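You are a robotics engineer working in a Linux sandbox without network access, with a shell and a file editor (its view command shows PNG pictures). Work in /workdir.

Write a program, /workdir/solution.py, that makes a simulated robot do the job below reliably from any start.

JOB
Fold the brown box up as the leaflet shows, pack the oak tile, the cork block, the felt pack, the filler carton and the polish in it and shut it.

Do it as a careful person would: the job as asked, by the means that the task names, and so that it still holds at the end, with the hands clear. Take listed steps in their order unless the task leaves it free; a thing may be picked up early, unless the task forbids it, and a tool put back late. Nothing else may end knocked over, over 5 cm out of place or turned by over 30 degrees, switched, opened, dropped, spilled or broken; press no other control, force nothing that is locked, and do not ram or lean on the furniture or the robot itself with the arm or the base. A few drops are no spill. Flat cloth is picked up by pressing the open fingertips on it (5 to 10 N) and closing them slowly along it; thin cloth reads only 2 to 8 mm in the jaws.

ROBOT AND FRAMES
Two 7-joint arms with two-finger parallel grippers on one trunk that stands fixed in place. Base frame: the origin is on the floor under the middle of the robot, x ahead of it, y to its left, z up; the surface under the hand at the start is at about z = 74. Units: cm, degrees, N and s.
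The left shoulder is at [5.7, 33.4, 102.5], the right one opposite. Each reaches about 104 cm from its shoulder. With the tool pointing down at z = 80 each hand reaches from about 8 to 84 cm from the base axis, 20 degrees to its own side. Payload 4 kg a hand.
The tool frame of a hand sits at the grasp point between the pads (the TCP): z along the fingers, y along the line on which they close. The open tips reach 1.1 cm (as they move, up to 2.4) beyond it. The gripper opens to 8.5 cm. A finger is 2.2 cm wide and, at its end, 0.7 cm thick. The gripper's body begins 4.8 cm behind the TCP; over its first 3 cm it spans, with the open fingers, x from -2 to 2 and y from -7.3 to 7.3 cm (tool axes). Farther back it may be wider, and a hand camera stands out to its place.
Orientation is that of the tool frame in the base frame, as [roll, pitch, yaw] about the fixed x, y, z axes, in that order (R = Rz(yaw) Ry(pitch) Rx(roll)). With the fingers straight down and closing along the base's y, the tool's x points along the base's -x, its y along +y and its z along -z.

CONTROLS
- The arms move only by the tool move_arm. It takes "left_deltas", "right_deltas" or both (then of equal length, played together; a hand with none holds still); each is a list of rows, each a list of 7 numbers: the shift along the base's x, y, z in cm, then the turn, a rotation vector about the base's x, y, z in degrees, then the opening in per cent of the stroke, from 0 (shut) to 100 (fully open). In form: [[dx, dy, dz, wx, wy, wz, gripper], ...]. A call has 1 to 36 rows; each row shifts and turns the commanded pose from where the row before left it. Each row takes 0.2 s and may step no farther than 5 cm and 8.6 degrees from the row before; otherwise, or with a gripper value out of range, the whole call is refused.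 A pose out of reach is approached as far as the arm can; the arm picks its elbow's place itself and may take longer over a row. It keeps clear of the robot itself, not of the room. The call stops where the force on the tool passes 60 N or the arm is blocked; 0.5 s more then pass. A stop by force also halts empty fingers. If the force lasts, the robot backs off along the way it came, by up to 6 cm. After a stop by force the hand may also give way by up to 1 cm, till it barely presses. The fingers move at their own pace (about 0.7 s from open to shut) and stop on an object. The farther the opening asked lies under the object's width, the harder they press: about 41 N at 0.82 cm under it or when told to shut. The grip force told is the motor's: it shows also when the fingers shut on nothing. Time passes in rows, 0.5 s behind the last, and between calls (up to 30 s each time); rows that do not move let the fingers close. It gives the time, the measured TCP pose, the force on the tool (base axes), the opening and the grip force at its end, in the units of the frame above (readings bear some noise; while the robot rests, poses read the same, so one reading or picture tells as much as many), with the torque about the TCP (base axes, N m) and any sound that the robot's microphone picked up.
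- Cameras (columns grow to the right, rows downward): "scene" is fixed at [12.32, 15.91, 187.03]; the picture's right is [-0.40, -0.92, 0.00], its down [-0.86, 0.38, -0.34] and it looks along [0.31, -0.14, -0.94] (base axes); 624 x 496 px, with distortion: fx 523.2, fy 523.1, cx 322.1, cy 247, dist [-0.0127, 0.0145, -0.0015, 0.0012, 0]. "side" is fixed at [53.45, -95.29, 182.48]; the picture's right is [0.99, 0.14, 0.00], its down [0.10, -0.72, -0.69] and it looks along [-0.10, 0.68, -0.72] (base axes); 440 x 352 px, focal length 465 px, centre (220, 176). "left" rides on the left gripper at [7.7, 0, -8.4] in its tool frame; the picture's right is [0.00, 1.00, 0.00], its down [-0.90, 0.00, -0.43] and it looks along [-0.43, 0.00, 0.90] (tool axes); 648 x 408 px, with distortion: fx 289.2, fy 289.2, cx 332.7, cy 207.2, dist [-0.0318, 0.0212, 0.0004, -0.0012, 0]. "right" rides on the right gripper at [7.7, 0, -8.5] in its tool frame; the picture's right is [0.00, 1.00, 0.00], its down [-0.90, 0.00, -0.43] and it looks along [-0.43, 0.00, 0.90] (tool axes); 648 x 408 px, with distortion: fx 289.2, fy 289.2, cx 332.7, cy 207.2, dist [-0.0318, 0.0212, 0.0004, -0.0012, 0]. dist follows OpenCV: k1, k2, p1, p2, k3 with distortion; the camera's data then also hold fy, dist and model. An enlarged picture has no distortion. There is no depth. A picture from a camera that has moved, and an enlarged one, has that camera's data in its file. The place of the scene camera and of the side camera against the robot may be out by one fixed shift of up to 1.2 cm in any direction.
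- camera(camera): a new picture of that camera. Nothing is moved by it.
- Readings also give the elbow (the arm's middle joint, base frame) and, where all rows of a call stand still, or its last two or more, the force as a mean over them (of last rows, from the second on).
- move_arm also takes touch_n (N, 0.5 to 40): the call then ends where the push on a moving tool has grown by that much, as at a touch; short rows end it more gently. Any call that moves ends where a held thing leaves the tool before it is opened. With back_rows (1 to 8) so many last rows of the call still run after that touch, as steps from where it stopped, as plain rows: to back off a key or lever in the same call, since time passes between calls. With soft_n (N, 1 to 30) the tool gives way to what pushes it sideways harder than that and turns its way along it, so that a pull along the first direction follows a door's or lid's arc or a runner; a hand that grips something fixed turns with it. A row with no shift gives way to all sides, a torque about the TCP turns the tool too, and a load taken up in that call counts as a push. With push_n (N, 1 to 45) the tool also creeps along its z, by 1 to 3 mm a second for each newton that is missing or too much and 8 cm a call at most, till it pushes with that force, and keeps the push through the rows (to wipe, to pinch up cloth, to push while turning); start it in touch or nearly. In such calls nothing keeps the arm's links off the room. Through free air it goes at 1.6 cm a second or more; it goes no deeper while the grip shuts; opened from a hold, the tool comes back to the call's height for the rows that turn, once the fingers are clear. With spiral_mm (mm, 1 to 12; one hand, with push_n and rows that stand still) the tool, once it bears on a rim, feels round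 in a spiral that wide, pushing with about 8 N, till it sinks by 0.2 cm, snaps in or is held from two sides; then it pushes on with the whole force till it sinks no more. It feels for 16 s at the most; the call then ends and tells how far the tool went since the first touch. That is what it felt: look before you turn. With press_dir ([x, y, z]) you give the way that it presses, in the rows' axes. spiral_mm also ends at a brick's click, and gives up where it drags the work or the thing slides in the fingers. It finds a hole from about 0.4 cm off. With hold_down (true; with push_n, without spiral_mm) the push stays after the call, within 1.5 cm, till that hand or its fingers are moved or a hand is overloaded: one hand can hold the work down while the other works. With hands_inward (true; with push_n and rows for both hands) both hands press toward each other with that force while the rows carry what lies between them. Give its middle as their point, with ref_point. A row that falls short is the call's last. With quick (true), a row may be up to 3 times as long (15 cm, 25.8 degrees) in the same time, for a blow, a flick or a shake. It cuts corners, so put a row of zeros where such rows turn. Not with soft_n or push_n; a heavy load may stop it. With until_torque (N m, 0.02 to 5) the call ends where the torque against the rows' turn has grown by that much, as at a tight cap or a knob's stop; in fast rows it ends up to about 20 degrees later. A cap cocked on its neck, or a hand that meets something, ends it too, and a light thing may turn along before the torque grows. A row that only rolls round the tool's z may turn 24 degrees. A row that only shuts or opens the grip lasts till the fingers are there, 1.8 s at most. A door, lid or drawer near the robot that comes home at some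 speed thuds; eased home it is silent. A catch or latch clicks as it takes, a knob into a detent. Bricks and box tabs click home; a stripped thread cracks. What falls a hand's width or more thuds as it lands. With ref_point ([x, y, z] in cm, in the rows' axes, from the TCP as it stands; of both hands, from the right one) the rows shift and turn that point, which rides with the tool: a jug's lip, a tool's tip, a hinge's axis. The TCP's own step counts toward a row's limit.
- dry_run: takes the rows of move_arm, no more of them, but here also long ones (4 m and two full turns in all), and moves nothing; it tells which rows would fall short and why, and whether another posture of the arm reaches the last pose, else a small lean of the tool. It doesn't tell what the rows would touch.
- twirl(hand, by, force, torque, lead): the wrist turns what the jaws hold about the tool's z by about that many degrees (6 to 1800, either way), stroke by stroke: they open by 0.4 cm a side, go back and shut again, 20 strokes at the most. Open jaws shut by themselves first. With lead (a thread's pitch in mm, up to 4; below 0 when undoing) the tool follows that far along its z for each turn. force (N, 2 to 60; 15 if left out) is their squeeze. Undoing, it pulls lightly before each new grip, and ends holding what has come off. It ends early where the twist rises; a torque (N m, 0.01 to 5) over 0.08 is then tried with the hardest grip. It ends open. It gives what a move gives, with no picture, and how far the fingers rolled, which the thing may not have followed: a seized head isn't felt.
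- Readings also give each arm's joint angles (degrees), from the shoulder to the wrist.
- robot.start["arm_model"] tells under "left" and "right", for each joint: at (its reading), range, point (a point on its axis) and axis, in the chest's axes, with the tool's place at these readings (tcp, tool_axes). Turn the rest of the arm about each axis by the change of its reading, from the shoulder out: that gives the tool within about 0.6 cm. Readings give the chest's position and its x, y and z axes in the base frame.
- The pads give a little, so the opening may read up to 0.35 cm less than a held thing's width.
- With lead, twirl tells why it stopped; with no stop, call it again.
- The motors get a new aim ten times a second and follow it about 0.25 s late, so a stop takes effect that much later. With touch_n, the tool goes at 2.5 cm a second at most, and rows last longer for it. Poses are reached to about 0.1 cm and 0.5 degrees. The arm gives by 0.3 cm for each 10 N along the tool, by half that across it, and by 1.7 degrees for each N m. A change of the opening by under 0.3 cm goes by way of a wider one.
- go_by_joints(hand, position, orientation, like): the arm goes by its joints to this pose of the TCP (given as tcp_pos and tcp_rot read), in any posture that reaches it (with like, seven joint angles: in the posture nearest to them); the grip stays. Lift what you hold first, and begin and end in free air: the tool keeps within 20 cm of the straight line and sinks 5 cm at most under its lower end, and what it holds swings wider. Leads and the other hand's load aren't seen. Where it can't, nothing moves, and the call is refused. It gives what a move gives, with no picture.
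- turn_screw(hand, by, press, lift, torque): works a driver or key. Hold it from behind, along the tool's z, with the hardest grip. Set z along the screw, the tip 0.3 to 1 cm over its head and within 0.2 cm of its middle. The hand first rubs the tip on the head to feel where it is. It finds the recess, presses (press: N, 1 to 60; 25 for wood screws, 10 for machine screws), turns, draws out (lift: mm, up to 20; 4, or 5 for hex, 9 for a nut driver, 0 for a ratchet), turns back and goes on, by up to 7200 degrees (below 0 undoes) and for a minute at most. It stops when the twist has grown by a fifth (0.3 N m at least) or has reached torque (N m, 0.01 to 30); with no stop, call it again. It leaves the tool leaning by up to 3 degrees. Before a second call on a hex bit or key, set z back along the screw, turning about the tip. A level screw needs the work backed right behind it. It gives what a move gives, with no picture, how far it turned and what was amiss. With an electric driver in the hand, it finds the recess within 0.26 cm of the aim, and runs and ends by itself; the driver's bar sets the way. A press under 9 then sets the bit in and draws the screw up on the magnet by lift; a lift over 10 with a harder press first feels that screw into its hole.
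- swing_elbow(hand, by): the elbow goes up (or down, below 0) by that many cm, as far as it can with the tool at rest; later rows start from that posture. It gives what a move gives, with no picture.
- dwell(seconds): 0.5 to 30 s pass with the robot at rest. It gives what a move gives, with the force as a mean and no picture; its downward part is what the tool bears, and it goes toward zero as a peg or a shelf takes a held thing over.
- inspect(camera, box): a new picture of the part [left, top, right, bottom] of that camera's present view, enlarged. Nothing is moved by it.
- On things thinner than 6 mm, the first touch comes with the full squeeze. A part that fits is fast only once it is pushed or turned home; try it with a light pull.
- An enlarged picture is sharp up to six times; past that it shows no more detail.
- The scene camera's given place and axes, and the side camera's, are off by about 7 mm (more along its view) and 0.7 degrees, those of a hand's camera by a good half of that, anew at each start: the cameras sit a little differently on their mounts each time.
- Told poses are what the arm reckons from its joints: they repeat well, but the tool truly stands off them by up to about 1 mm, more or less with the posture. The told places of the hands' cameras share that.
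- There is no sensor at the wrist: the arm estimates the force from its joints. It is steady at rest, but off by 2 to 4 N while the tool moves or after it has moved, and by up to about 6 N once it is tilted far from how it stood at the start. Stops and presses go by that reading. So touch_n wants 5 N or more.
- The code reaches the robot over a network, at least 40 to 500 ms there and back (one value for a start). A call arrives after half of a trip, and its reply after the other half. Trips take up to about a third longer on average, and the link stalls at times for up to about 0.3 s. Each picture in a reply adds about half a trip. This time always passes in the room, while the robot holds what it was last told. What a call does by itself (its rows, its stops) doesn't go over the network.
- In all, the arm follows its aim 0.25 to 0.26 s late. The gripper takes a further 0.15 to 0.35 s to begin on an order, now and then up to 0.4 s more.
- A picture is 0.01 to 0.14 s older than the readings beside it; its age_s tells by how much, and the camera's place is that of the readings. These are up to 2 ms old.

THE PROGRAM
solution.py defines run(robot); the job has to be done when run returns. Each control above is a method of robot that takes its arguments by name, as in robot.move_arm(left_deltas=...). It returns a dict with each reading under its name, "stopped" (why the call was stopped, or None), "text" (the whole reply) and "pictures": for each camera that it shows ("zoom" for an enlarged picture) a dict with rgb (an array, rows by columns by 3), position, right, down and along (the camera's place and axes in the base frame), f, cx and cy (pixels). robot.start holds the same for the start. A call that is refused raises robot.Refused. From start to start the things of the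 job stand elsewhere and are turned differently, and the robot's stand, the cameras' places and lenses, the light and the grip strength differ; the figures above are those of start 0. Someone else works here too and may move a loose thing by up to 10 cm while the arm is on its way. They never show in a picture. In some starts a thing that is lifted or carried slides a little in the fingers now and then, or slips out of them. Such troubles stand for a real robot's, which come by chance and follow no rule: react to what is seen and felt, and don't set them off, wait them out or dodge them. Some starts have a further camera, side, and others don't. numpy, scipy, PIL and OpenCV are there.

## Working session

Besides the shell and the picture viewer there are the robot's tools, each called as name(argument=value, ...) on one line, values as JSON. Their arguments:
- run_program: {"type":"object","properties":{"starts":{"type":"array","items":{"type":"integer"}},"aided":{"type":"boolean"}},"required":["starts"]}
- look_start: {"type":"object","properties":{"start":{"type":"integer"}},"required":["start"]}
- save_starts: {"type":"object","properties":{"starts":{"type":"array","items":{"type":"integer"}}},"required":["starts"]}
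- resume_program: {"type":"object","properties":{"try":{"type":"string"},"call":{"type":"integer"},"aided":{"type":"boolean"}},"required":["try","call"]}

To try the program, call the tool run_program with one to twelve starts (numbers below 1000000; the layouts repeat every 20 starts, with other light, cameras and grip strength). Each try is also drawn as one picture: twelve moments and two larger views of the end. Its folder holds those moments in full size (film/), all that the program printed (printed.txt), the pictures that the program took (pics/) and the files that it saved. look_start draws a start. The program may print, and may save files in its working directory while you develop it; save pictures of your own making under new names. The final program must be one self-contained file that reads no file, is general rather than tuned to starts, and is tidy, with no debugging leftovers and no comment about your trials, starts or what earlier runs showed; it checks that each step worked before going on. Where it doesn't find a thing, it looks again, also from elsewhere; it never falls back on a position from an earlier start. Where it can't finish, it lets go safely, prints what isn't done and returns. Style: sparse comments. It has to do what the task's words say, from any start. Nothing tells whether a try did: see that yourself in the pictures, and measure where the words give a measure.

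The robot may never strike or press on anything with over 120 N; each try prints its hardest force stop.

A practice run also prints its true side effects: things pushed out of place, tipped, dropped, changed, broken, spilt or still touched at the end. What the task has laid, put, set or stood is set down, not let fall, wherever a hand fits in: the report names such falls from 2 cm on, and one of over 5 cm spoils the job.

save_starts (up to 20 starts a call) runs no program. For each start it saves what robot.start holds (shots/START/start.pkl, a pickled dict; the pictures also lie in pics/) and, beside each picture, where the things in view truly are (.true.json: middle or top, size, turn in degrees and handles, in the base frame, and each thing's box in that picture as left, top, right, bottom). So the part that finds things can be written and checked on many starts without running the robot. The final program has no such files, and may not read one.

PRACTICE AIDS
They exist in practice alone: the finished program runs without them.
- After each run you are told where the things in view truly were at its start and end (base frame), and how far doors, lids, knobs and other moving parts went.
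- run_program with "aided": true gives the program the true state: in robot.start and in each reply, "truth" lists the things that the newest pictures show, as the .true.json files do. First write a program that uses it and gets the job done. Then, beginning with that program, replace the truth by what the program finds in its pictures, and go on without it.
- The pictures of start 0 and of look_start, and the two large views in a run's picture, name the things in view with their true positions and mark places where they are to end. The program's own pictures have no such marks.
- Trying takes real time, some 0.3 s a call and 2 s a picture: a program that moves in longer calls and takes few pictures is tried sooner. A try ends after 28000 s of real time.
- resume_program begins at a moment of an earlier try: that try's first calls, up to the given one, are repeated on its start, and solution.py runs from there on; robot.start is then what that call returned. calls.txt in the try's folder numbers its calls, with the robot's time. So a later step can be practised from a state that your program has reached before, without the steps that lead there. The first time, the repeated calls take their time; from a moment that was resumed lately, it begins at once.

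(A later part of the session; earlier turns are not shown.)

```bash
cd /workdir && awk '/^== 13/,/^== 14/' runs/077_start3035/log.txt | grep -v "elbow\|travel" | cut -c1-190; awk '/^== 4/,/^== 5/' runs/077_start3019/log.txt | cut -c1-170
```

```text
== 13 pack the oak tile #227 t433
 plan l c71 [13.9,47.9,6.8]A(151;-31,18) sw32 r0.2 + r c2 [0,-10,18]A(90;-0,-0) sw32 r9.0 gap10.3
 plan l c71 [13.9,47.9,6.8]A(151;-31,18) sw32 r0.2 + r c2 [0,-10,18]A(90;-0,-0) sw32 r9.0 gap10.3
 look #232 err[-0,-0,-0.5] Nbe=95/92 no-fel
 #233 t446 pick_up l:[13.7,48.2,3.2] F[1,-1,3] w6.60/0 lid=-2 
 #234 t448 pick_up l:[13.8,48.2,0.8] F[2,1,4] w6.60/0 
 #235 t450 pick_up l:[13.8,48.2,0.8] F[2,1,4] w4.40/16 
 #236 t452 rise l:[13.8,48.1,8.9] F[-1,1,3] w4.40/17 
 look #251 err[0,0,0.1] Nbe=95/92
 slid [-1,0,0] true [0.7,0.1,-0.2] tilt 2
 #252 t476 put_in l:[-3.3,4.1,4.1] F[-1,1,3] w4.40/16 box[-0,-0,-0.1,0] 
STOP #253 stopped in row 9 (left hand): the force on the tool changed by as much as was asked; the commanded pose now lies on the row's line, as far along as th
 #253 t478 put_in l:[-3.2,4.1,1.3] F[-1,-1,4] w4.40/16 
 #254 t480 put_in l:[-3.3,4.2,1.3] F[-1,-1,4] w5.12/0 
 #255 t481 put_in l:[-5.1,4.2,3.7] F[-1,-1,1] w5.12/0 
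 #256 t483 rise l:[-5.2,4.3,12] F[-2,-0,3] w5.12/0 
 look #260 err[0,0,0.1] Nbe=96/92
TROUBLE #260 it is not in its place
 #261 t489 let_go l:[-7,4.3,14.4] F[-2,1,1] w5.12/0 
 #262 t490 let_go r:[-0.2,-9.8,21] F[-1,1,-2] 
 look #266 err[0,-0,0.1] Nbe=96/92
 plan l c2 [-2.6,4.2,6.4]A(180;-0,-0) sw32 r0.8 + r c9 [0,-18,18]A(90;-0,-0) sw32 r9.0 gap7.0
 plan l c2 [-2.6,4.2,6.4]A(180;-0,-0) sw32 r0.8 + r c9 [0,-18,18]A(90;-0,-0) sw32 r9.0 gap7.0
 look #273 err[0,0,0.1] Nbe=96/92 fel[0.4,0.6,4]
 #274 t504 pick_up l:[-2.8,4.3,2.9] F[-0,2,1] w6.60/0 
 #275 t505 pick_up l:[-2.8,4.3,0.4] F[-1,2,1] w6.60/0 
 #276 t507 pick_up l:[-2.8,4.3,0.4] F[-0,1,1] w4.40/17 
 #277 t509 rise l:[-2.8,4.4,9] F[0,1,3] w4.40/17 
 look #282 err[0,0,0.1] Nbe=96/92 fel[0.4,0.6,3.3]
 slid [-0,0,0] true [0,0.1,-0] tilt 0
 #283 t515 put_in l:[-4.4,4.1,3.4] F[-0,1,0] w4.40/16 
STOP #284 stopped in row 9 (left hand): the force on the tool changed by as much as was asked; the commanded pose now lies on the row's line, as far along as th
 #284 t517 put_in l:[-4.4,4.1,0.4] F[0,2,2] w4.40/16 
 #285 t519 put_in l:[-4.4,4.1,0.4] F[0,2,2] w5.12/0 
 #286 t521 put_in l:[-4.4,4.1,3.3] F[-2,1,2] w5.12/0 
 #287 t522 rise l:[-4.4,4,11.9] F[-2,-0,2] w5.12/0 
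 look #291 err[0,0,0.1] Nbe=96/92 fel[0.4,0.6,3.7]
== 14 pack the cork block #291 t522
== 4 fold the near front ear in #60 t128
 plan r c19 [-16.6,-12.4,6]A(180;12,-8) sw32 r9.0 + l c4 [0,6,9]A(90;-0,8) sw32 r4.7 gap3.2
 #61 t138 travel l:[-0,5.9,9.1] F[0,1,1] r:[-16.6,-12.4,6] F[-1,-0,1] box[-0,-0.1,-0.4,0] 
 elbow left 6->32.0 q[32,38,-8,90,-3,48,-119]
 look #66 err[-0,0.1,0.4] cor[-0.2,-0.5,1.8] no-pol
 #67 t146 hold_down l:[0,6,1.2] F[-0,-1,0] r:[-16.7,-12.4,2.3] F[-1,-1,1] 
 #68 t148 hold_down l:[-0,6,0.4] F[-1,-2,28] 
STOP #69 stopped in row 7 (right hand): the force on the tool changed by as much as was asked; the commanded pose now lies on the row's line, as far along as t
 #69 t153 fold_ear r:[-8,-13.9,1.4] F[-0,-1,1] box[0.4,0.4,1.6,0] Nfe=45 Ns=92 
TROUBLE #69 the ear has caught on something
 #70 t154 let_go r:[-7.4,-14.2,4.3] F[-1,-1,0] Nfe=40 
 #71 t156 rise r:[-7.3,-14.2,9] F[0,-0,-1] Nfe=21 
 #72 t157 let_go l:[0.1,6.6,3.3] F[0,-1,-0] 
 #73 t158 rise l:[0.2,6.6,9] F[-0,-1,-1] 
 look #77 err[0.1,0,0.1] Nfe=-42/21 cor[-0.2,-0.5,2.1] no-fel
 plan r c27 [-16.8,-12.4,6]A(180;16,-32) sw52 r3.4 + l c8 [0,6,9]A(90;8,8) sw32 r3.7 gap6.8
 #78 t167 travel l:[0,6,8.9] F[1,-1,-1] r:[-16.9,-12.4,5.9] F[-1,-1,2] box[-0.1,-0,-0.1,0] 
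 look #82 err[0.1,0,0.1] Nfe=-42/21 Fbe=-38/-41 cor[-0.2,-0.5,1.8] no-pol
 #83 t172 hold_down l:[0.1,6,1.3] F[2,-2,0] r:[-16.8,-12.4,2.2] F[-1,-1,1] 
 #84 t174 hold_down l:[0.1,6,0.4] F[1,-1,27] 
 #85 t185 fold_ear r:[-7.8,-6.2,1.9] F[-0,0,0] Nfe=164 Ns=88 
 #86 t186 fold_ear r:[-6.9,-3.2,1.8] F[-0,-0,-0] Nfe=150 
 #87 t187 rise l:[0.1,6,9] F[1,-1,0] r:[-6.8,-3.3,9] F[0,1,-1] box[-0.3,-0.1,-0.1,0] Nfe=93 
 look #91 err[-0,0,-0.2] Nfe=90/93 cor[-0.2,-0.5,2.1] no-fel
== 5 fold the far back ear in #91 t187
```

```bash
cd /workdir && python3 mk.py final && mkdir -p my/v078 && cp geo.py vis.py rig.py plan.py job.py solution.py my/v078/ && wc -l solution.py && grep -n "open(\|pickle\|truth" solution.py; grep -n "#" solution.py | cut -c1-150
```

```text
1476 solution.py
17:# The box's frame lies on the table under the middle of its floor: U leads away from the robot, V toward the lid.
109:# Each panel: its parent, the way outward from its crease, the crease's place along that way, and its flat outline.
174:# The things to pack, in their order: length, width and height, and a place in the box (u, v, heading of the length).
191:# Tints run between two ends, as print or shade mixes in. The cork block's underside is dark red.
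428:    # A shaded side may look like the ground, so only the top loses by covering it.
461:# Spheres round the shut hand: place from the finger tips in tool axes, radius, and the share of the opening that moves it.
1063:            # The finger is beyond the table's edge.
1133:                # The rising finger keeps the ear's lower edge out of the slots in the floor.
1193:            # A wall that is curled already has to be raised by the outer finger.
1299:        # The raised lid sinks to the table under the finger.
```

run_program(starts=[110,111,112,113,114,115,116,117,118,119])

```text
start 110: the program ran to its end; ended at 688 s after 400 calls; force stops 0; side effects: none; picture: runs/078_start110/film.png
truly, at the start (base frame, cm): brown box middle [62.4, -5.6, 74.1], turned -16.0 degrees; oak tile middle [71.0, 39.7, 74.9], turned 44.0 degrees; brown box inside top [62.5, -5.5, 74.3], turned -16.0 degrees; cork block middle [57.6, 42.8, 74.9], turned -31.0 degrees; felt pack middle [62.8, -36.8, 74.9], turned 60.0 degrees; filler carton middle [73.9, -32.9, 74.8], turned -37.0 degrees; polish middle [53.1, -33.4, 74.9], turned -148.0 degrees; brown box left back ear middle [54.0, 10.4, 74.1], turned to 0.0 degrees (shut 90.0, open 0.0); brown box left lid wing middle [58.6, 22.6, 74.1], turned to 0.0 degrees (shut 90.0, open 0.0); brown box back wall middle [66.1, 7.0, 74.1], turned to -0.0 degrees (shut 90.0, open 0.0); brown box left side middle [50.3, -2.1, 74.1], turned to 0.0 degrees (shut 90.0, open 0.0); brown box lid middle [69.7, 19.0, 74.1], turned to 0.0 degrees (shut 90.0, open 0.0); brown box inner wall middle [57.2, -23.5, 74.1], turned to 0.0 degrees (shut 90.0, open 0.0); brown box left front ear middle [46.6, -14.8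, 74.1], turned to -0.0 degrees (shut 90.0, open 0.0); brown box wall top middle [58.0, -20.9, 74.1], turned to 0.0 degrees (shut 90.0, open 0.0); brown box front wall middle [58.8, -18.2, 74.1], turned to -0.0 degrees (shut 90.0, open 0.0)
truly, at the end (base frame, cm): brown box inside top [62.1, -6.4, 74.3], turned -17.0 degrees; brown box wall top middle [59.0, -16.4, 79.0], turned to 91.3 degrees (shut 90.0, open 0.0); brown box inner wall middle [59.1, -16.1, 76.6], turned to 87.8 degrees (shut 90.0, open 0.0); brown box front wall middle [58.9, -16.8, 76.6], turned to 89.4 degrees (shut 90.0, open 0.0); brown box lid flap middle [59.2, -15.6, 76.6], turned to 85.9 degrees (shut 90.0, open 0.0); brown box lid middle [62.2, -5.9, 78.8], turned to 93.8 degrees (shut 90.0, open 0.0); brown box back wall middle [65.2, 3.7, 76.6], turned to 87.5 degrees (shut 90.0, open 0.0); brown box left lid wing middle [52.8, -3.3, 76.9], turned to 89.2 degrees (shut 90.0, open 0.0); brown box right lid wing middle [71.3, -9.0, 76.9], turned to 94.6 degrees (shut 90.0, open 0.0); brown box left side middle [52.3, -3.6, 76.6], turned to 90.4 degrees (shut 90.0, open 0.0); brown box right side middle [71.7, -9.5, 76.6], turned to 90.2 degrees (shut 90.0, open 0.0); leaflet middle [94.4, -6.2, 87.3], turned -96.0 degrees
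truly, parts that move: brown box left back ear turns from 90 (shut) to 0 (open) degrees: 0 at the start, -74.5 to 163.1 on the way, 89.5 at the end; brown box left lid wing turns from 90 (shut) to 0 (open) degrees: 0 at the start, 0 to 151.4 on the way, 89.2 at the end; brown box back wall turns from 90 (shut) to 0 (open) degrees: -0 at the start, -0.2 to 90.6 on the way, 87.5 at the end; brown box left side turns from 90 (shut) to 0 (open) degrees: 0 at the start, 0 to 159.6 on the way, 90.4 at the end; brown box lid turns from 90 (shut) to 0 (open) degrees: 0 at the start, -1.6 to 93.8 on the way, 93.8 at the end; brown box inner wall turns from 90 (shut) to 0 (open) degrees: 0 at the start, -1.5 to 110 on the way, 87.8 at the end; brown box left front ear turns from 90 (shut) to 0 (open) degrees: -0 at the start, -74.5 to 165 on the way, 89.6 at the end; brown box wall top turns from 90 (shut) to 0 (open) degrees: 0 at the start, 0 to 98.4 on the way, 91.3 at the end
Could not raise the front wall: its edge has not come up
The box is folded, packed and shut.

start 111: the program ran to its end; ended at 674 s after 398 calls; force stops 0; side effects: none; picture: runs/078_start111/film.png
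truly, at the start (base frame, cm): brown box middle [47.3, -21.2, 74.1], turned -8.0 degrees; oak tile middle [50.4, 31.2, 74.9], turned -173.0 degrees; brown box inside top [47.3, -21.0, 74.3], turned -8.0 degrees; cork block middle [40.2, 22.6, 74.9], turned 80.0 degrees; felt pack middle [41.7, -47.0, 74.9], turned -8.0 degrees; filler carton middle [48.3, -59.8, 74.8], turned -14.0 degrees; polish middle [32.1, -49.6, 74.9], turned 131.0 degrees; brown box left back ear middle [36.7, -6.4, 74.1], turned to 0.0 degrees (shut 90.0, open 0.0); brown box left lid wing middle [39.6, 6.3, 74.1], turned to 0.0 degrees (shut 90.0, open 0.0); brown box inner wall middle [44.5, -39.6, 74.1], turned to 0.0 degrees (shut 90.0, open 0.0); brown box wall top middle [44.9, -36.9, 74.1], turned to 0.0 degrees (shut 90.0, open 0.0); brown box back wall middle [49.2, -8.2, 74.1], turned to -0.0 degrees (shut 90.0, open 0.0); brown box lid middle [51.0, 4.2, 74.1], turned to 0.0 degrees (shut 90.0, open 0.0); brown box right front ear middle [57.8, -36.2, 74.1], turned to -0.0 degrees (shut 90.0, open 0.0); brown box front wall middle [45.3, -34.2, 74.1], turned to -0.0 degrees (shut 90.0, open 0.0); brown box left side middle [34.8, -19.3, 74.1], turned to 0.0 degrees (shut 90.0, open 0.0)
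truly, at the end (base frame, cm): brown box inside top [46.8, -21.3, 74.3], turned -9.0 degrees; brown box wall top middle [45.1, -31.7, 79.0], turned to 94.0 degrees (shut 90.0, open 0.0); brown box lid flap middle [45.2, -30.9, 76.7], turned to 86.3 degrees (shut 90.0, open 0.0); brown box front wall middle [45.0, -32.0, 76.6], turned to 89.4 degrees (shut 90.0, open 0.0); brown box inner wall middle [45.2, -31.3, 76.6], turned to 85.1 degrees (shut 90.0, open 0.0); brown box lid middle [46.8, -20.8, 78.9], turned to 93.4 degrees (shut 90.0, open 0.0); brown box back wall middle [48.4, -10.8, 76.6], turned to 87.5 degrees (shut 90.0, open 0.0); brown box left lid wing middle [37.3, -19.6, 77.0], turned to 91.3 degrees (shut 90.0, open 0.0); brown box right lid wing middle [56.3, -22.6, 77.0], turned to 93.6 degrees (shut 90.0, open 0.0); brown box left side middle [36.7, -19.9, 76.6], turned to 90.0 degrees (shut 90.0, open 0.0); brown box right side middle [56.7, -23.1, 76.6], turned to 90.5 degrees (shut 90.0, open 0.0); leaflet middle [80.4, -18.8, 87.3], turned -102.0 degrees
truly, parts that move: brown box left back ear turns from 90 (shut) to 0 (open) degrees: 0 at the start, -75.7 to 165.3 on the way, 89.4 at the end; brown box left lid wing turns from 90 (shut) to 0 (open) degrees: 0 at the start, 0 to 155.1 on the way, 91.3 at the end; brown box inner wall turns from 90 (shut) to 0 (open) degrees: 0 at the start, -0.9 to 109.4 on the way, 85.1 at the end; brown box wall top turns from 90 (shut) to 0 (open) degrees: 0 at the start, 0 to 98.4 on the way, 94 at the end; brown box back wall turns from 90 (shut) to 0 (open) degrees: -0 at the start, -0.2 to 90.6 on the way, 87.5 at the end; brown box lid turns from 90 (shut) to 0 (open) degrees: 0 at the start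, -1.6 to 93.4 on the way, 93.4 at the end; brown box right front ear turns from 90 (shut) to 0 (open) degrees: -0 at the start, -77.4 to 164.3 on the way, 89.6 at the end; brown box front wall turns from 90 (shut) to 0 (open) degrees: -0 at the start, -0 to 90.7 on the way, 89.4 at the end
Could not pack the filler carton: it has slipped from the fingers
The box is folded, packed and shut.

start 112: the program ran to its end; ended at 767 s after 430 calls; force stops 0; side effects: none; picture: runs/078_start112/film.png
truly, at the start (base frame, cm): brown box middle [58.3, -2.5, 74.1], turned 11.0 degrees; oak tile middle [51.6, 47.2, 74.9], turned -148.0 degrees; brown box inside top [58.2, -2.4, 74.3], turned 11.0 degrees; cork block middle [73.5, 51.9, 74.9], turned -67.0 degrees; felt pack middle [65.2, -31.8, 74.9], turned 161.0 degrees; filler carton middle [54.5, -37.1, 74.8], turned -63.0 degrees; polish middle [44.8, -30.9, 74.9], turned -5.0 degrees; brown box left front ear middle [48.3, -17.9, 74.1], turned to -0.0 degrees (shut 90.0, open 0.0); brown box lid middle [53.5, 22.7, 74.1], turned to 0.0 degrees (shut 90.0, open 0.0); brown box left lid wing middle [42.0, 20.9, 74.1], turned to 0.0 degrees (shut 90.0, open 0.0); brown box lid flap middle [51.3, 34.7, 74.1], turned to 0.0 degrees (shut 90.0, open 0.0); brown box inner wall middle [61.7, -20.9, 74.1], turned to 0.0 degrees (shut 90.0, open 0.0); brown box wall top middle [61.2, -18.2, 74.1], turned to -0.0 degrees (shut 90.0, open 0.0); brown box front wall middle [60.7, -15.4, 74.1], turned to -0.0 degrees (shut 90.0, open 0.0); brown box back wall middle [55.8, 10.4, 74.1], turned to -0.0 degrees (shut 90.0, open 0.0); brown box right lid wing middle [64.9, 25.2, 74.1], turned to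 0.0 degrees (shut 90.0, open 0.0)
truly, at the end (base frame, cm): brown box wall top middle [59.8, -12.9, 79.0], turned to 91.0 degrees (shut 90.0, open 0.0); brown box lid flap middle [59.6, -12.0, 76.7], turned to 86.3 degrees (shut 90.0, open 0.0); brown box inner wall middle [59.7, -12.5, 76.6], turned to 88.1 degrees (shut 90.0, open 0.0); brown box front wall middle [59.8, -13.2, 76.6], turned to 89.4 degrees (shut 90.0, open 0.0); brown box lid middle [57.9, -2.0, 78.9], turned to 93.4 degrees (shut 90.0, open 0.0); brown box back wall middle [56.2, 7.9, 76.6], turned to 87.5 degrees (shut 90.0, open 0.0); brown box left lid wing middle [48.5, -3.9, 76.9], turned to 92.5 degrees (shut 90.0, open 0.0); brown box right lid wing middle [67.4, -0.6, 76.9], turned to 93.5 degrees (shut 90.0, open 0.0); brown box left side middle [48.0, -4.4, 76.6], turned to 90.4 degrees (shut 90.0, open 0.0); brown box right side middle [68.0, -0.9, 76.6], turned to 89.9 degrees (shut 90.0, open 0.0); leaflet middle [89.4, -1.2, 87.3], turned -96.0 degrees
truly, parts that move: brown box left front ear turns from 90 (shut) to 0 (open) degrees: -0 at the start, -73.8 to 166.2 on the way, 89.6 at the end; brown box lid turns from 90 (shut) to 0 (open) degrees: 0 at the start, -1.6 to 93.4 on the way, 93.4 at the end; brown box left lid wing turns from 90 (shut) to 0 (open) degrees: 0 at the start, 0 to 157.1 on the way, 92.5 at the end; brown box lid flap turns from 90 (shut) to 0 (open) degrees: 0 at the start, 0 to 104.6 on the way, 86.3 at the end; brown box inner wall turns from 90 (shut) to 0 (open) degrees: 0 at the start, -1.6 to 109.6 on the way, 88.1 at the end; brown box wall top turns from 90 (shut) to 0 (open) degrees: -0 at the start, -0 to 98.3 on the way, 91 at the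 end; brown box front wall turns from 90 (shut) to 0 (open) degrees: -0 at the start, -0 to 90.8 on the way, 89.4 at the end; brown box back wall turns from 90 (shut) to 0 (open) degrees: -0 at the start, -0.2 to 90.6 on the way, 87.5 at the end
Could not raise the front wall: its edge has not come up
Could not fold the near wing up: the near wing is bent by only 0 degrees
The box is folded, packed and shut.

start 113: the program ran to its end; ended at 1284 s after 642 calls; force stops 0; side effects: none; picture: runs/078_start113/film.png
truly, at the start (base frame, cm): brown box middle [56.8, -22.0, 74.1], turned -23.0 degrees; oak tile middle [78.6, 30.9, 74.9], turned -145.0 degrees; brown box inside top [56.9, -21.8, 74.3], turned -23.0 degrees; cork block middle [50.7, 23.3, 74.9], turned -89.0 degrees; felt pack middle [53.0, -52.0, 74.9], turned 128.0 degrees; filler carton middle [77.1, -52.7, 74.8], turned -96.0 degrees; polish middle [42.9, -43.3, 74.9], turned -112.0 degrees; brown box left lid wing middle [56.1, 6.6, 74.1], turned to 0.0 degrees (shut 90.0, open 0.0); brown box left back ear middle [50.2, -5.1, 74.1], turned to 0.0 degrees (shut 90.0, open 0.0); brown box wall top middle [50.7, -36.7, 74.1], turned to 0.0 degrees (shut 90.0, open 0.0); brown box inner wall middle [49.6, -39.2, 74.1], turned to 0.0 degrees (shut 90.0, open 0.0); brown box front wall middle [51.7, -34.1, 74.1], turned to -0.0 degrees (shut 90.0, open 0.0); brown box right front ear middle [63.3, -39.1, 74.1], turned to -0.0 degrees (shut 90.0, open 0.0); brown box left front ear middle [40.1, -29.3, 74.1], turned to -0.0 degrees (shut 90.0, open 0.0); brown box lid middle [66.7, 1.8, 74.1], turned to 0.0 degrees (shut 90.0, open 0.0); brown box back wall middle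 [61.9, -9.9, 74.1], turned to -0.0 degrees (shut 90.0, open 0.0)
truly, at the end (base frame, cm): brown box middle [37.4, -67.4, 74.1], turned -23.0 degrees; oak tile middle [34.9, -61.9, 75.2], turned 67.0 degrees; brown box inside top [37.4, -67.2, 74.3], turned -23.0 degrees; cork block middle [35.2, -72.2, 75.2], turned 67.0 degrees; felt pack middle [31.0, -68.2, 75.2], turned 68.0 degrees; filler carton middle [42.9, -64.8, 75.1], turned 157.0 degrees; polish middle [41.1, -72.5, 75.2], turned 58.0 degrees; brown box wall top middle [33.3, -76.9, 79.0], turned to 94.6 degrees (shut 90.0, open 0.0); brown box inner wall middle [33.5, -76.6, 76.6], turned to 84.5 degrees (shut 90.0, open 0.0); brown box front wall middle [33.2, -77.2, 76.6], turned to 89.5 degrees (shut 90.0, open 0.0); brown box left side middle [28.0, -63.4, 76.6], turned to 90.2 degrees (shut 90.0, open 0.0); brown box lid flap middle [50.5, -36.4, 88.1], turned to 34.1 degrees (shut 90.0, open 0.0); brown box right side middle [46.7, -71.4, 76.6], turned to 90.4 degrees (shut 90.0, open 0.0); brown box left lid wing middle [37.6, -42.3, 83.4], turned to 92.8 degrees (shut 90.0, open 0.0); brown box left back ear middle [34.6, -55.1, 76.6], turned to 92.5 degrees (shut 90.0, open 0.0); brown box right back ear middle [48.2, -60.7, 76.6], turned to 88.8 degrees (shut 90.0, open 0.0)
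truly, parts that move: brown box left lid wing turns from 90 (shut) to 0 (open) degrees: 0 at the start, 0 to 157 on the way, 92.8 at the end; brown box left back ear turns from 90 (shut) to 0 (open) degrees: 0 at the start, -75.1 to 163.7 on the way, 92.5 at the end; brown box wall top turns from 90 (shut) to 0 (open) degrees: 0 at the start, 0 to 98.4 on the way, 94.6 at the end; brown box inner wall turns from 90 (shut) to 0 (open) degrees: 0 at the start, -1.5 to 109.2 on the way, 84.5 at the end; brown box front wall turns from 90 (shut) to 0 (open) degrees: -0 at the start, -0 to 90.7 on the way, 89.5 at the end; brown box right front ear turns from 90 (shut) to 0 (open) degrees: -0 at the start, -76.8 to 164 on the way, 89.6 at the end; brown box left front ear turns from 90 (shut) to 0 (open) degrees: -0 at the start, -75.1 to 162 on the way, 89.6 at the end; brown box lid turns from 90 (shut) to 0 (open) degrees: 0 at the start, -1.9 to 0.2 on the way, -1.9 at the end
Could not pack the oak tile: it is not in its place
Could not check the packing: the fingers have met something on their way down
Could not check the packing: the fingers have met something on their way down
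Could not check the packing: the fingers have met something on their way down
Could not check the packing: the fingers have met something on their way down
Could not check the packing: the fingers have met something on their way down
Could not check the packing: the fingers have met something on their way down
Could not check the packing: the fingers have met something on their way down
The left hand did not get clear: a place is out of reach
Not done: check the packing, shut the lid

start 114: the program ran to its end; ended at 842 s after 378 calls; force stops 0; side effects: none; picture: runs/078_start114/film.png
truly, at the start (base frame, cm): brown box middle [48.5, -9.9, 74.1], turned 16.0 degrees; oak tile middle [58.6, 31.9, 74.9], turned -96.0 degrees; brown box inside top [48.5, -9.7, 74.3], turned 16.0 degrees; cork block middle [68.1, 46.8, 74.9], turned -129.0 degrees; felt pack middle [37.5, -38.5, 74.9], turned 123.0 degrees; filler carton middle [51.2, -45.3, 74.8], turned 49.0 degrees; polish middle [31.9, -28.2, 74.9], turned -105.0 degrees; brown box left front ear middle [40.2, -26.1, 74.1], turned to -0.0 degrees (shut 90.0, open 0.0); brown box inner wall middle [53.8, -27.8, 74.1], turned to 0.0 degrees (shut 90.0, open 0.0); brown box wall top middle [53.0, -25.1, 74.1], turned to -0.0 degrees (shut 90.0, open 0.0); brown box back wall middle [44.8, 2.7, 74.1], turned to -0.0 degrees (shut 90.0, open 0.0); brown box front wall middle [52.2, -22.5, 74.1], turned to -0.0 degrees (shut 90.0, open 0.0); brown box lid middle [41.3, 14.8, 74.1], turned to 0.0 degrees (shut 90.0, open 0.0); brown box right back ear middle [56.9, 6.2, 74.1], turned to 0.0 degrees (shut 90.0, open 0.0); brown box right lid wing middle [52.4, 18.4, 74.1], turned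 to 0.0 degrees (shut 90.0, open 0.0); brown box left back ear middle [32.8, -0.9, 74.1], turned to 0.0 degrees (shut 90.0, open 0.0)
truly, at the end (base frame, cm): brown box wall top middle [51.3, -20.2, 79.0], turned to 94.1 degrees (shut 90.0, open 0.0); brown box lid flap middle [51.1, -19.4, 76.7], turned to 86.4 degrees (shut 90.0, open 0.0); brown box front wall middle [51.4, -20.5, 76.6], turned to 89.4 degrees (shut 90.0, open 0.0); brown box inner wall middle [51.2, -19.8, 76.6], turned to 85.1 degrees (shut 90.0, open 0.0); brown box lid middle [48.2, -9.6, 78.9], turned to 93.3 degrees (shut 90.0, open 0.0); brown box back wall middle [45.4, 0.1, 76.6], turned to 87.5 degrees (shut 90.0, open 0.0); brown box right lid wing middle [57.4, -7.2, 77.0], turned to 95.4 degrees (shut 90.0, open 0.0); brown box left lid wing middle [39.1, -12.6, 77.0], turned to 93.2 degrees (shut 90.0, open 0.0); brown box left side middle [38.7, -13.1, 76.6], turned to 90.5 degrees (shut 90.0, open 0.0); brown box right side middle [58.1, -7.4, 76.6], turned to 90.3 degrees (shut 90.0, open 0.0); leaflet middle [80.1, -8.5, 87.3], turned -100.0 degrees
truly, parts that move: brown box left front ear turns from 90 (shut) to 0 (open) degrees: -0 at the start, -75 to 164.6 on the way, 89.6 at the end; brown box inner wall turns from 90 (shut) to 0 (open) degrees: 0 at the start, -0.5 to 109.4 on the way, 85.1 at the end; brown box wall top turns from 90 (shut) to 0 (open) degrees: -0 at the start, -0 to 98.4 on the way, 94.1 at the end; brown box back wall turns from 90 (shut) to 0 (open) degrees: -0 at the start, -0.2 to 90.6 on the way, 87.5 at the end; brown box front wall turns from 90 (shut) to 0 (open) degrees: -0 at the start, -0 to 90.8 on the way, 89.4 at the end; brown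 box lid turns from 90 (shut) to 0 (open) degrees: 0 at the start, -1.6 to 93.3 on the way, 93.3 at the end; brown box right back ear turns from 90 (shut) to 0 (open) degrees: 0 at the start, -75.2 to 164 on the way, 89.5 at the end; brown box right lid wing turns from 90 (shut) to 0 (open) degrees: 0 at the start, 0 to 161.7 on the way, 95.4 at the end
The box is folded, packed and shut.

start 115: the program ran to its end; ended at 890 s after 453 calls; force stops 0; side effects: none; picture: runs/078_start115/film.png
truly, at the start (base frame, cm): brown box middle [60.5, 4.5, 74.1], turned -15.0 degrees; oak tile middle [85.9, 46.9, 74.9], turned 46.0 degrees; brown box inside top [60.5, 4.7, 74.3], turned -15.0 degrees; cork block middle [59.5, 51.7, 74.9], turned -89.0 degrees; felt pack middle [54.6, -23.1, 74.9], turned 157.0 degrees; filler carton middle [77.0, -35.9, 74.8], turned 171.0 degrees; polish middle [52.5, -37.7, 74.9], turned 100.0 degrees; brown box left back ear middle [51.7, 20.4, 74.1], turned to 0.0 degrees (shut 90.0, open 0.0); brown box left lid wing middle [56.0, 32.7, 74.1], turned to 0.0 degrees (shut 90.0, open 0.0); brown box left side middle [48.3, 7.8, 74.1], turned to 0.0 degrees (shut 90.0, open 0.0); brown box back wall middle [63.9, 17.2, 74.1], turned to -0.0 degrees (shut 90.0, open 0.0); brown box lid middle [67.1, 29.4, 74.1], turned to 0.0 degrees (shut 90.0, open 0.0); brown box left front ear middle [44.9, -5.0, 74.1], turned to -0.0 degrees (shut 90.0, open 0.0); brown box inner wall middle [55.7, -13.5, 74.1], turned to 0.0 degrees (shut 90.0, open 0.0); brown box wall top middle [56.4, -10.9, 74.1], turned to 0.0 degrees (shut 90.0, open 0.0); brown box lid flap middle [70.2, 41.1, 74.1], turned to 0.0 degrees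 (shut 90.0, open 0.0)
truly, at the end (base frame, cm): brown box inside top [58.5, 0.5, 74.3], turned -13.0 degrees; brown box wall top middle [56.1, -9.8, 79.0], turned to 94.0 degrees (shut 90.0, open 0.0); brown box lid flap middle [56.3, -9.0, 76.6], turned to 86.1 degrees (shut 90.0, open 0.0); brown box front wall middle [56.1, -10.1, 76.6], turned to 89.4 degrees (shut 90.0, open 0.0); brown box inner wall middle [56.2, -9.4, 76.6], turned to 85.1 degrees (shut 90.0, open 0.0); brown box lid middle [58.6, 1.0, 78.8], turned to 93.6 degrees (shut 90.0, open 0.0); brown box back wall middle [60.8, 10.8, 76.6], turned to 87.5 degrees (shut 90.0, open 0.0); brown box left lid wing middle [49.1, 2.9, 76.9], turned to 91.4 degrees (shut 90.0, open 0.0); brown box right lid wing middle [67.9, -1.4, 76.9], turned to 93.6 degrees (shut 90.0, open 0.0); brown box left side middle [48.6, 2.6, 76.6], turned to 90.3 degrees (shut 90.0, open 0.0); brown box right side middle [68.3, -1.9, 76.6], turned to 90.2 degrees (shut 90.0, open 0.0); leaflet middle [94.0, -6.4, 87.3], turned -101.0 degrees
truly, parts that move: brown box left back ear turns from 90 (shut) to 0 (open) degrees: 0 at the start, -73.1 to 162.2 on the way, 89.5 at the end; brown box left lid wing turns from 90 (shut) to 0 (open) degrees: 0 at the start, 0 to 155.1 on the way, 91.4 at the end; brown box left side turns from 90 (shut) to 0 (open) degrees: 0 at the start, 0 to 159.2 on the way, 90.3 at the end; brown box back wall turns from 90 (shut) to 0 (open) degrees: -0 at the start, -0.2 to 90.6 on the way, 87.5 at the end; brown box lid turns from 90 (shut) to 0 (open) degrees: 0 at the start, -2.2 to 93.6 on the way, 93.6 at the end; brown box left front ear turns from 90 (shut) to 0 (open) degrees: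 -0 at the start, -73.1 to 163.6 on the way, 89.6 at the end; brown box inner wall turns from 90 (shut) to 0 (open) degrees: 0 at the start, -1.5 to 109 on the way, 85.1 at the end; brown box wall top turns from 90 (shut) to 0 (open) degrees: 0 at the start, -1.1 to 98.3 on the way, 94 at the end
Could not raise the front wall: its edge has not come up
Could not raise the front wall: its edge has not come up
Could not fold the near wing up: the near wing is bent by only 0 degrees
The box is folded, packed and shut.

start 116: the program ran to its end; ended at 798 s after 458 calls; force stops 0; side effects: none; picture: runs/078_start116/film.png
truly, at the start (base frame, cm): brown box middle [53.4, -2.4, 74.1], turned -5.0 degrees; oak tile middle [73.3, 39.2, 74.9], turned -7.0 degrees; brown box inside top [53.4, -2.3, 74.3], turned -5.0 degrees; cork block middle [47.5, 43.9, 74.9], turned 37.0 degrees; felt pack middle [62.5, -35.9, 74.9], turned 33.0 degrees; filler carton middle [45.6, -31.6, 74.8], turned -125.0 degrees; polish middle [51.7, -44.0, 74.9], turned 120.0 degrees; brown box inner wall middle [51.7, -21.0, 74.1], turned to 0.0 degrees (shut 90.0, open 0.0); brown box left back ear middle [42.0, 11.7, 74.1], turned to 0.0 degrees (shut 90.0, open 0.0); brown box wall top middle [52.0, -18.3, 74.1], turned to 0.0 degrees (shut 90.0, open 0.0); brown box front wall middle [52.2, -15.5, 74.1], turned to -0.0 degrees (shut 90.0, open 0.0); brown box back wall middle [54.6, 10.6, 74.1], turned to -0.0 degrees (shut 90.0, open 0.0); brown box left front ear middle [39.7, -14.5, 74.1], turned to -0.0 degrees (shut 90.0, open 0.0); brown box left side middle [40.8, -1.3, 74.1], turned to 0.0 degrees (shut 90.0, open 0.0); brown box left lid wing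 middle [44.1, 24.6, 74.1], turned to 0.0 degrees (shut 90.0, open 0.0); brown box lid middle [55.7, 23.2, 74.1], turned to 0.0 degrees (shut 90.0, open 0.0)
truly, at the end (base frame, cm): brown box middle [51.3, -2.8, 74.1], turned -5.0 degrees; brown box inside top [51.3, -2.7, 74.3], turned -5.0 degrees; brown box wall top middle [50.3, -13.1, 79.0], turned to 93.9 degrees (shut 90.0, open 0.0); brown box front wall middle [50.3, -13.5, 76.6], turned to 89.4 degrees (shut 90.0, open 0.0); brown box inner wall middle [50.4, -12.8, 76.6], turned to 85.2 degrees (shut 90.0, open 0.0); brown box lid flap middle [50.4, -12.3, 76.5], turned to 85.6 degrees (shut 90.0, open 0.0); brown box lid middle [51.4, -2.1, 78.8], turned to 94.1 degrees (shut 90.0, open 0.0); brown box back wall middle [52.3, 7.9, 76.6], turned to 87.5 degrees (shut 90.0, open 0.0); brown box left lid wing middle [41.8, -1.5, 76.8], turned to 92.8 degrees (shut 90.0, open 0.0); brown box right lid wing middle [60.9, -3.3, 76.8], turned to 94.3 degrees (shut 90.0, open 0.0); brown box left side middle [41.2, -1.9, 76.6], turned to 90.4 degrees (shut 90.0, open 0.0); brown box right side middle [61.4, -3.8, 76.6], turned to 90.4 degrees (shut 90.0, open 0.0); leaflet middle [79.4, -6.2, 87.3], turned -96.0 degrees
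truly, parts that move: brown box inner wall turns from 90 (shut) to 0 (open) degrees: 0 at the start, -1.1 to 108.9 on the way, 85.2 at the end; brown box left back ear turns from 90 (shut) to 0 (open) degrees: 0 at the start, -77.1 to 163.1 on the way, 89.5 at the end; brown box wall top turns from 90 (shut) to 0 (open) degrees: 0 at the start, -1.3 to 97.8 on the way, 93.9 at the end; brown box front wall turns from 90 (shut) to 0 (open) degrees: -0 at the start, -0 to 91.3 on the way, 89.4 at the end; brown box back wall turns from 90 (shut) to 0 (open) degrees: -0 at the start, -0.2 to 90.6 on the way, 87.5 at the end; brown box left front ear turns from 90 (shut) to 0 (open) degrees: -0 at the start, -77.1 to 165 on the way, 89.6 at the end; brown box left side turns from 90 (shut) to 0 (open) degrees: 0 at the start, 0 to 160.4 on the way, 90.4 at the end; brown box left lid wing turns from 90 (shut) to 0 (open) degrees: 0 at the start, 0 to 157.8 on the way, 92.8 at the end
Could not raise the front wall: its edge has not come up
Could not pack the felt pack: it has slipped from the fingers
Could not pack the polish: it has slipped from the fingers
The box is folded, packed and shut.

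start 117: the program ran to its end; ended at 739 s after 405 calls; force stops 0; side effects: none; picture: runs/078_start117/film.png
truly, at the start (base frame, cm): brown box middle [51.1, -6.7, 74.1], turned 9.0 degrees; oak tile middle [48.5, 41.3, 74.9], turned 115.0 degrees; brown box inside top [51.1, -6.6, 74.3], turned 9.0 degrees; cork block middle [60.9, 37.2, 74.9], turned -79.0 degrees; felt pack middle [53.4, -41.5, 74.9], turned 166.0 degrees; filler carton middle [40.4, -53.6, 74.8], turned -27.0 degrees; polish middle [34.0, -31.1, 74.9], turned -18.0 degrees; brown box back wall middle [49.0, 6.2, 74.1], turned to -0.0 degrees (shut 90.0, open 0.0); brown box right back ear middle [61.4, 8.2, 74.1], turned to 0.0 degrees (shut 90.0, open 0.0); brown box left front ear middle [40.8, -21.9, 74.1], turned to -0.0 degrees (shut 90.0, open 0.0); brown box inner wall middle [54.2, -25.1, 74.1], turned to 0.0 degrees (shut 90.0, open 0.0); brown box wall top middle [53.7, -22.4, 74.1], turned to 0.0 degrees (shut 90.0, open 0.0); brown box lid middle [46.9, 18.6, 74.1], turned to 0.0 degrees (shut 90.0, open 0.0); brown box front wall middle [53.3, -19.7, 74.1], turned to -0.0 degrees (shut 90.0, open 0.0); brown box right lid wing middle [58.3, 20.9, 74.1], turned to 0.0 degrees (shut 90.0, open 0.0); brown box right side middle [63.6, -4.7, 74.1], turned to 0.0 degrees (shut 90.0, open 0.0)
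truly, at the end (base frame, cm): brown box wall top middle [52.7, -17.6, 79.0], turned to 91.8 degrees (shut 90.0, open 0.0); brown box lid flap middle [52.6, -16.7, 76.8], turned to 86.4 degrees (shut 90.0, open 0.0); brown box inner wall middle [52.6, -17.2, 76.6], turned to 87.4 degrees (shut 90.0, open 0.0); brown box front wall middle [52.7, -17.9, 76.6], turned to 89.4 degrees (shut 90.0, open 0.0); brown box lid middle [50.9, -6.6, 78.9], turned to 93.3 degrees (shut 90.0, open 0.0); brown box back wall middle [49.3, 3.3, 76.6], turned to 87.5 degrees (shut 90.0, open 0.0); brown box left lid wing middle [41.5, -8.5, 77.0], turned to 92.2 degrees (shut 90.0, open 0.0); brown box right lid wing middle [60.4, -5.4, 77.0], turned to 94.3 degrees (shut 90.0, open 0.0); brown box left side middle [41.0, -8.9, 76.6], turned to 90.4 degrees (shut 90.0, open 0.0); brown box right side middle [61.1, -5.7, 76.6], turned to 90.4 degrees (shut 90.0, open 0.0); leaflet middle [79.4, -16.2, 87.3], turned -96.0 degrees
truly, parts that move: brown box back wall turns from 90 (shut) to 0 (open) degrees: -0 at the start, -0.2 to 90.6 on the way, 87.5 at the end; brown box right back ear turns from 90 (shut) to 0 (open) degrees: 0 at the start, -76.4 to 160.6 on the way, 89.5 at the end; brown box left front ear turns from 90 (shut) to 0 (open) degrees: -0 at the start, -74.3 to 165.8 on the way, 89.6 at the end; brown box inner wall turns from 90 (shut) to 0 (open) degrees: 0 at the start, -0.8 to 109.3 on the way, 87.4 at the end; brown box wall top turns from 90 (shut) to 0 (open) degrees: 0 at the start, 0 to 98.3 on the way, 91.8 at the end; brown box lid turns from 90 (shut) to 0 (open) degrees: 0 at the start, -1.6 to 93.3 on the way, 93.3 at the end; brown box front wall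 turns from 90 (shut) to 0 (open) degrees: -0 at the start, -0 to 91 on the way, 89.4 at the end; brown box right lid wing turns from 90 (shut) to 0 (open) degrees: 0 at the start, 0 to 160.2 on the way, 94.3 at the end
Could not fold the near wing up: the near wing is bent by only 0 degrees
The box is folded, packed and shut.

start 118: the program ran to its end; ended at 731 s after 391 calls; force stops 0; side effects: none; picture: runs/078_start118/film.png
truly, at the start (base frame, cm): brown box middle [50.8, -4.1, 74.1], turned -24.0 degrees; oak tile middle [68.5, 42.4, 74.9], turned 149.0 degrees; brown box inside top [50.8, -4.0, 74.3], turned -24.0 degrees; cork block middle [43.5, 34.0, 74.9], turned -166.0 degrees; felt pack middle [51.0, -31.4, 74.9], turned 17.0 degrees; filler carton middle [58.5, -52.2, 74.8], turned -74.0 degrees; polish middle [41.4, -30.8, 74.9], turned -164.0 degrees; brown box inner wall middle [43.3, -21.2, 74.1], turned to 0.0 degrees (shut 90.0, open 0.0); brown box left back ear middle [44.4, 12.9, 74.1], turned to 0.0 degrees (shut 90.0, open 0.0); brown box wall top middle [44.4, -18.7, 74.1], turned to 0.0 degrees (shut 90.0, open 0.0); brown box front wall middle [45.5, -16.2, 74.1], turned to -0.0 degrees (shut 90.0, open 0.0); brown box right front ear middle [57.0, -21.3, 74.1], turned to -0.0 degrees (shut 90.0, open 0.0); brown box left side middle [39.2, 0.9, 74.1], turned to 0.0 degrees (shut 90.0, open 0.0); brown box back wall middle [56.0, 7.9, 74.1], turned to -0.0 degrees (shut 90.0, open 0.0); brown box left lid wing middle [50.5, 24.4, 74.1], turned to 0.0 degrees (shut 90.0, open 0.0); brown box lid middle [61.0, 19.4, 74.1], turned to 0.0 degrees (shut 90.0, open 0.0)
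truly, at the end (base frame, cm): brown box wall top middle [46.3, -14.0, 79.0], turned to 92.8 degrees (shut 90.0, open 0.0); brown box lid flap middle [46.6, -13.2, 77.0], turned to 86.9 degrees (shut 90.0, open 0.0); brown box inner wall middle [46.4, -13.6, 76.6], turned to 86.4 degrees (shut 90.0, open 0.0); brown box front wall middle [46.1, -14.3, 76.6], turned to 89.4 degrees (shut 90.0, open 0.0); brown box lid middle [50.7, -3.8, 79.0], turned to 92.7 degrees (shut 90.0, open 0.0); brown box back wall middle [54.7, 5.4, 76.6], turned to 87.4 degrees (shut 90.0, open 0.0); brown box left lid wing middle [41.7, -0.3, 77.1], turned to 91.7 degrees (shut 90.0, open 0.0); brown box right lid wing middle [59.4, -7.9, 77.1], turned to 92.7 degrees (shut 90.0, open 0.0); brown box left side middle [41.1, -0.4, 76.6], turned to 90.5 degrees (shut 90.0, open 0.0); brown box right side middle [59.7, -8.5, 76.6], turned to 90.3 degrees (shut 90.0, open 0.0); leaflet middle [84.4, -11.2, 87.3], turned -96.0 degrees
truly, parts that move: brown box inner wall turns from 90 (shut) to 0 (open) degrees: 0 at the start, -1.4 to 109.6 on the way, 86.4 at the end; brown box left back ear turns from 90 (shut) to 0 (open) degrees: 0 at the start, -74.5 to 164.3 on the way, 89.5 at the end; brown box wall top turns from 90 (shut) to 0 (open) degrees: 0 at the start, 0 to 98.3 on the way, 92.8 at the end; brown box front wall turns from 90 (shut) to 0 (open) degrees: -0 at the start, -0 to 90.8 on the way, 89.4 at the end; brown box right front ear turns from 90 (shut) to 0 (open) degrees: -0 at the start, -77.2 to 162.5 on the way, 89.6 at the end; brown box left side turns from 90 (shut) to 0 (open) degrees: 0 at the start, 0 to 159.6 on the way, 90.5 at the end; brown box back wall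 turns from 90 (shut) to 0 (open) degrees: -0 at the start, -0.2 to 90.6 on the way, 87.4 at the end; brown box left lid wing turns from 90 (shut) to 0 (open) degrees: 0 at the start, 0 to 155.9 on the way, 91.7 at the end
The box is folded, packed and shut.

start 119: the program ran to its end; ended at 762 s after 382 calls; force stops 0; side effects: none; picture: runs/078_start119/film.png
truly, at the start (base frame, cm): brown box middle [44.4, -8.1, 74.1], turned -8.0 degrees; oak tile middle [54.0, 41.9, 74.9], turned -46.0 degrees; brown box inside top [44.4, -7.9, 74.3], turned -8.0 degrees; cork block middle [43.0, 44.5, 74.9], turned -150.0 degrees; felt pack middle [53.0, -39.2, 74.9], turned -134.0 degrees; filler carton middle [43.8, -43.1, 74.8], turned 90.0 degrees; polish middle [35.4, -35.6, 74.9], turned -123.0 degrees; brown box lid middle [47.9, 17.4, 74.1], turned to 0.0 degrees (shut 90.0, open 0.0); brown box inner wall middle [41.8, -26.6, 74.1], turned to 0.0 degrees (shut 90.0, open 0.0); brown box wall top middle [42.2, -23.8, 74.1], turned to 0.0 degrees (shut 90.0, open 0.0); brown box back wall middle [46.2, 4.9, 74.1], turned to -0.0 degrees (shut 90.0, open 0.0); brown box left lid wing middle [36.4, 19.3, 74.1], turned to 0.0 degrees (shut 90.0, open 0.0); brown box front wall middle [42.6, -21.1, 74.1], turned to -0.0 degrees (shut 90.0, open 0.0); brown box right front ear middle [55.1, -22.9, 74.1], turned to -0.0 degrees (shut 90.0, open 0.0); brown box left back ear middle [33.7, 6.6, 74.1], turned to 0.0 degrees (shut 90.0, open 0.0); brown box right lid wing middle [59.5, 16.2, 74.1], turned to 0.0 degrees (shut 90.0, open 0.0)
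truly, at the end (base frame, cm): brown box wall top middle [43.7, -19.0, 79.0], turned to 93.8 degrees (shut 90.0, open 0.0); brown box lid flap middle [43.8, -18.1, 76.9], turned to 86.8 degrees (shut 90.0, open 0.0); brown box front wall middle [43.6, -19.3, 76.6], turned to 89.4 degrees (shut 90.0, open 0.0); brown box inner wall middle [43.7, -18.6, 76.6], turned to 85.4 degrees (shut 90.0, open 0.0); brown box lid middle [44.9, -8.0, 79.0], turned to 92.9 degrees (shut 90.0, open 0.0); brown box back wall middle [46.1, 2.0, 76.6], turned to 87.4 degrees (shut 90.0, open 0.0); brown box right lid wing middle [54.5, -9.4, 77.0], turned to 92.0 degrees (shut 90.0, open 0.0); brown box left lid wing middle [35.3, -7.2, 77.0], turned to 92.4 degrees (shut 90.0, open 0.0); brown box right side middle [54.9, -9.8, 76.6], turned to 90.3 degrees (shut 90.0, open 0.0); brown box left side middle [34.8, -7.5, 76.6], turned to 90.5 degrees (shut 90.0, open 0.0); leaflet middle [79.4, -11.2, 87.3], turned -96.0 degrees
truly, parts that move: brown box lid turns from 90 (shut) to 0 (open) degrees: 0 at the start, -0.3 to 92.9 on the way, 92.9 at the end; brown box inner wall turns from 90 (shut) to 0 (open) degrees: 0 at the start, -0.5 to 108.1 on the way, 85.4 at the end; brown box wall top turns from 90 (shut) to 0 (open) degrees: 0 at the start, 0 to 98.4 on the way, 93.8 at the end; brown box back wall turns from 90 (shut) to 0 (open) degrees: -0 at the start, -0.2 to 90.6 on the way, 87.4 at the end; brown box left lid wing turns from 90 (shut) to 0 (open) degrees: 0 at the start, 0 to 156.9 on the way, 92.4 at the end; brown box front wall turns from 90 (shut) to 0 (open) degrees: -0 at the start, -0 to 90.8 on the way, 89.4 at the end; brown box right front ear turns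 from 90 (shut) to 0 (open) degrees: -0 at the start, -75.2 to 163.8 on the way, 89.6 at the end; brown box left back ear turns from 90 (shut) to 0 (open) degrees: 0 at the start, -76 to 163.9 on the way, 89.5 at the end
The box is folded, packed and shut.
```

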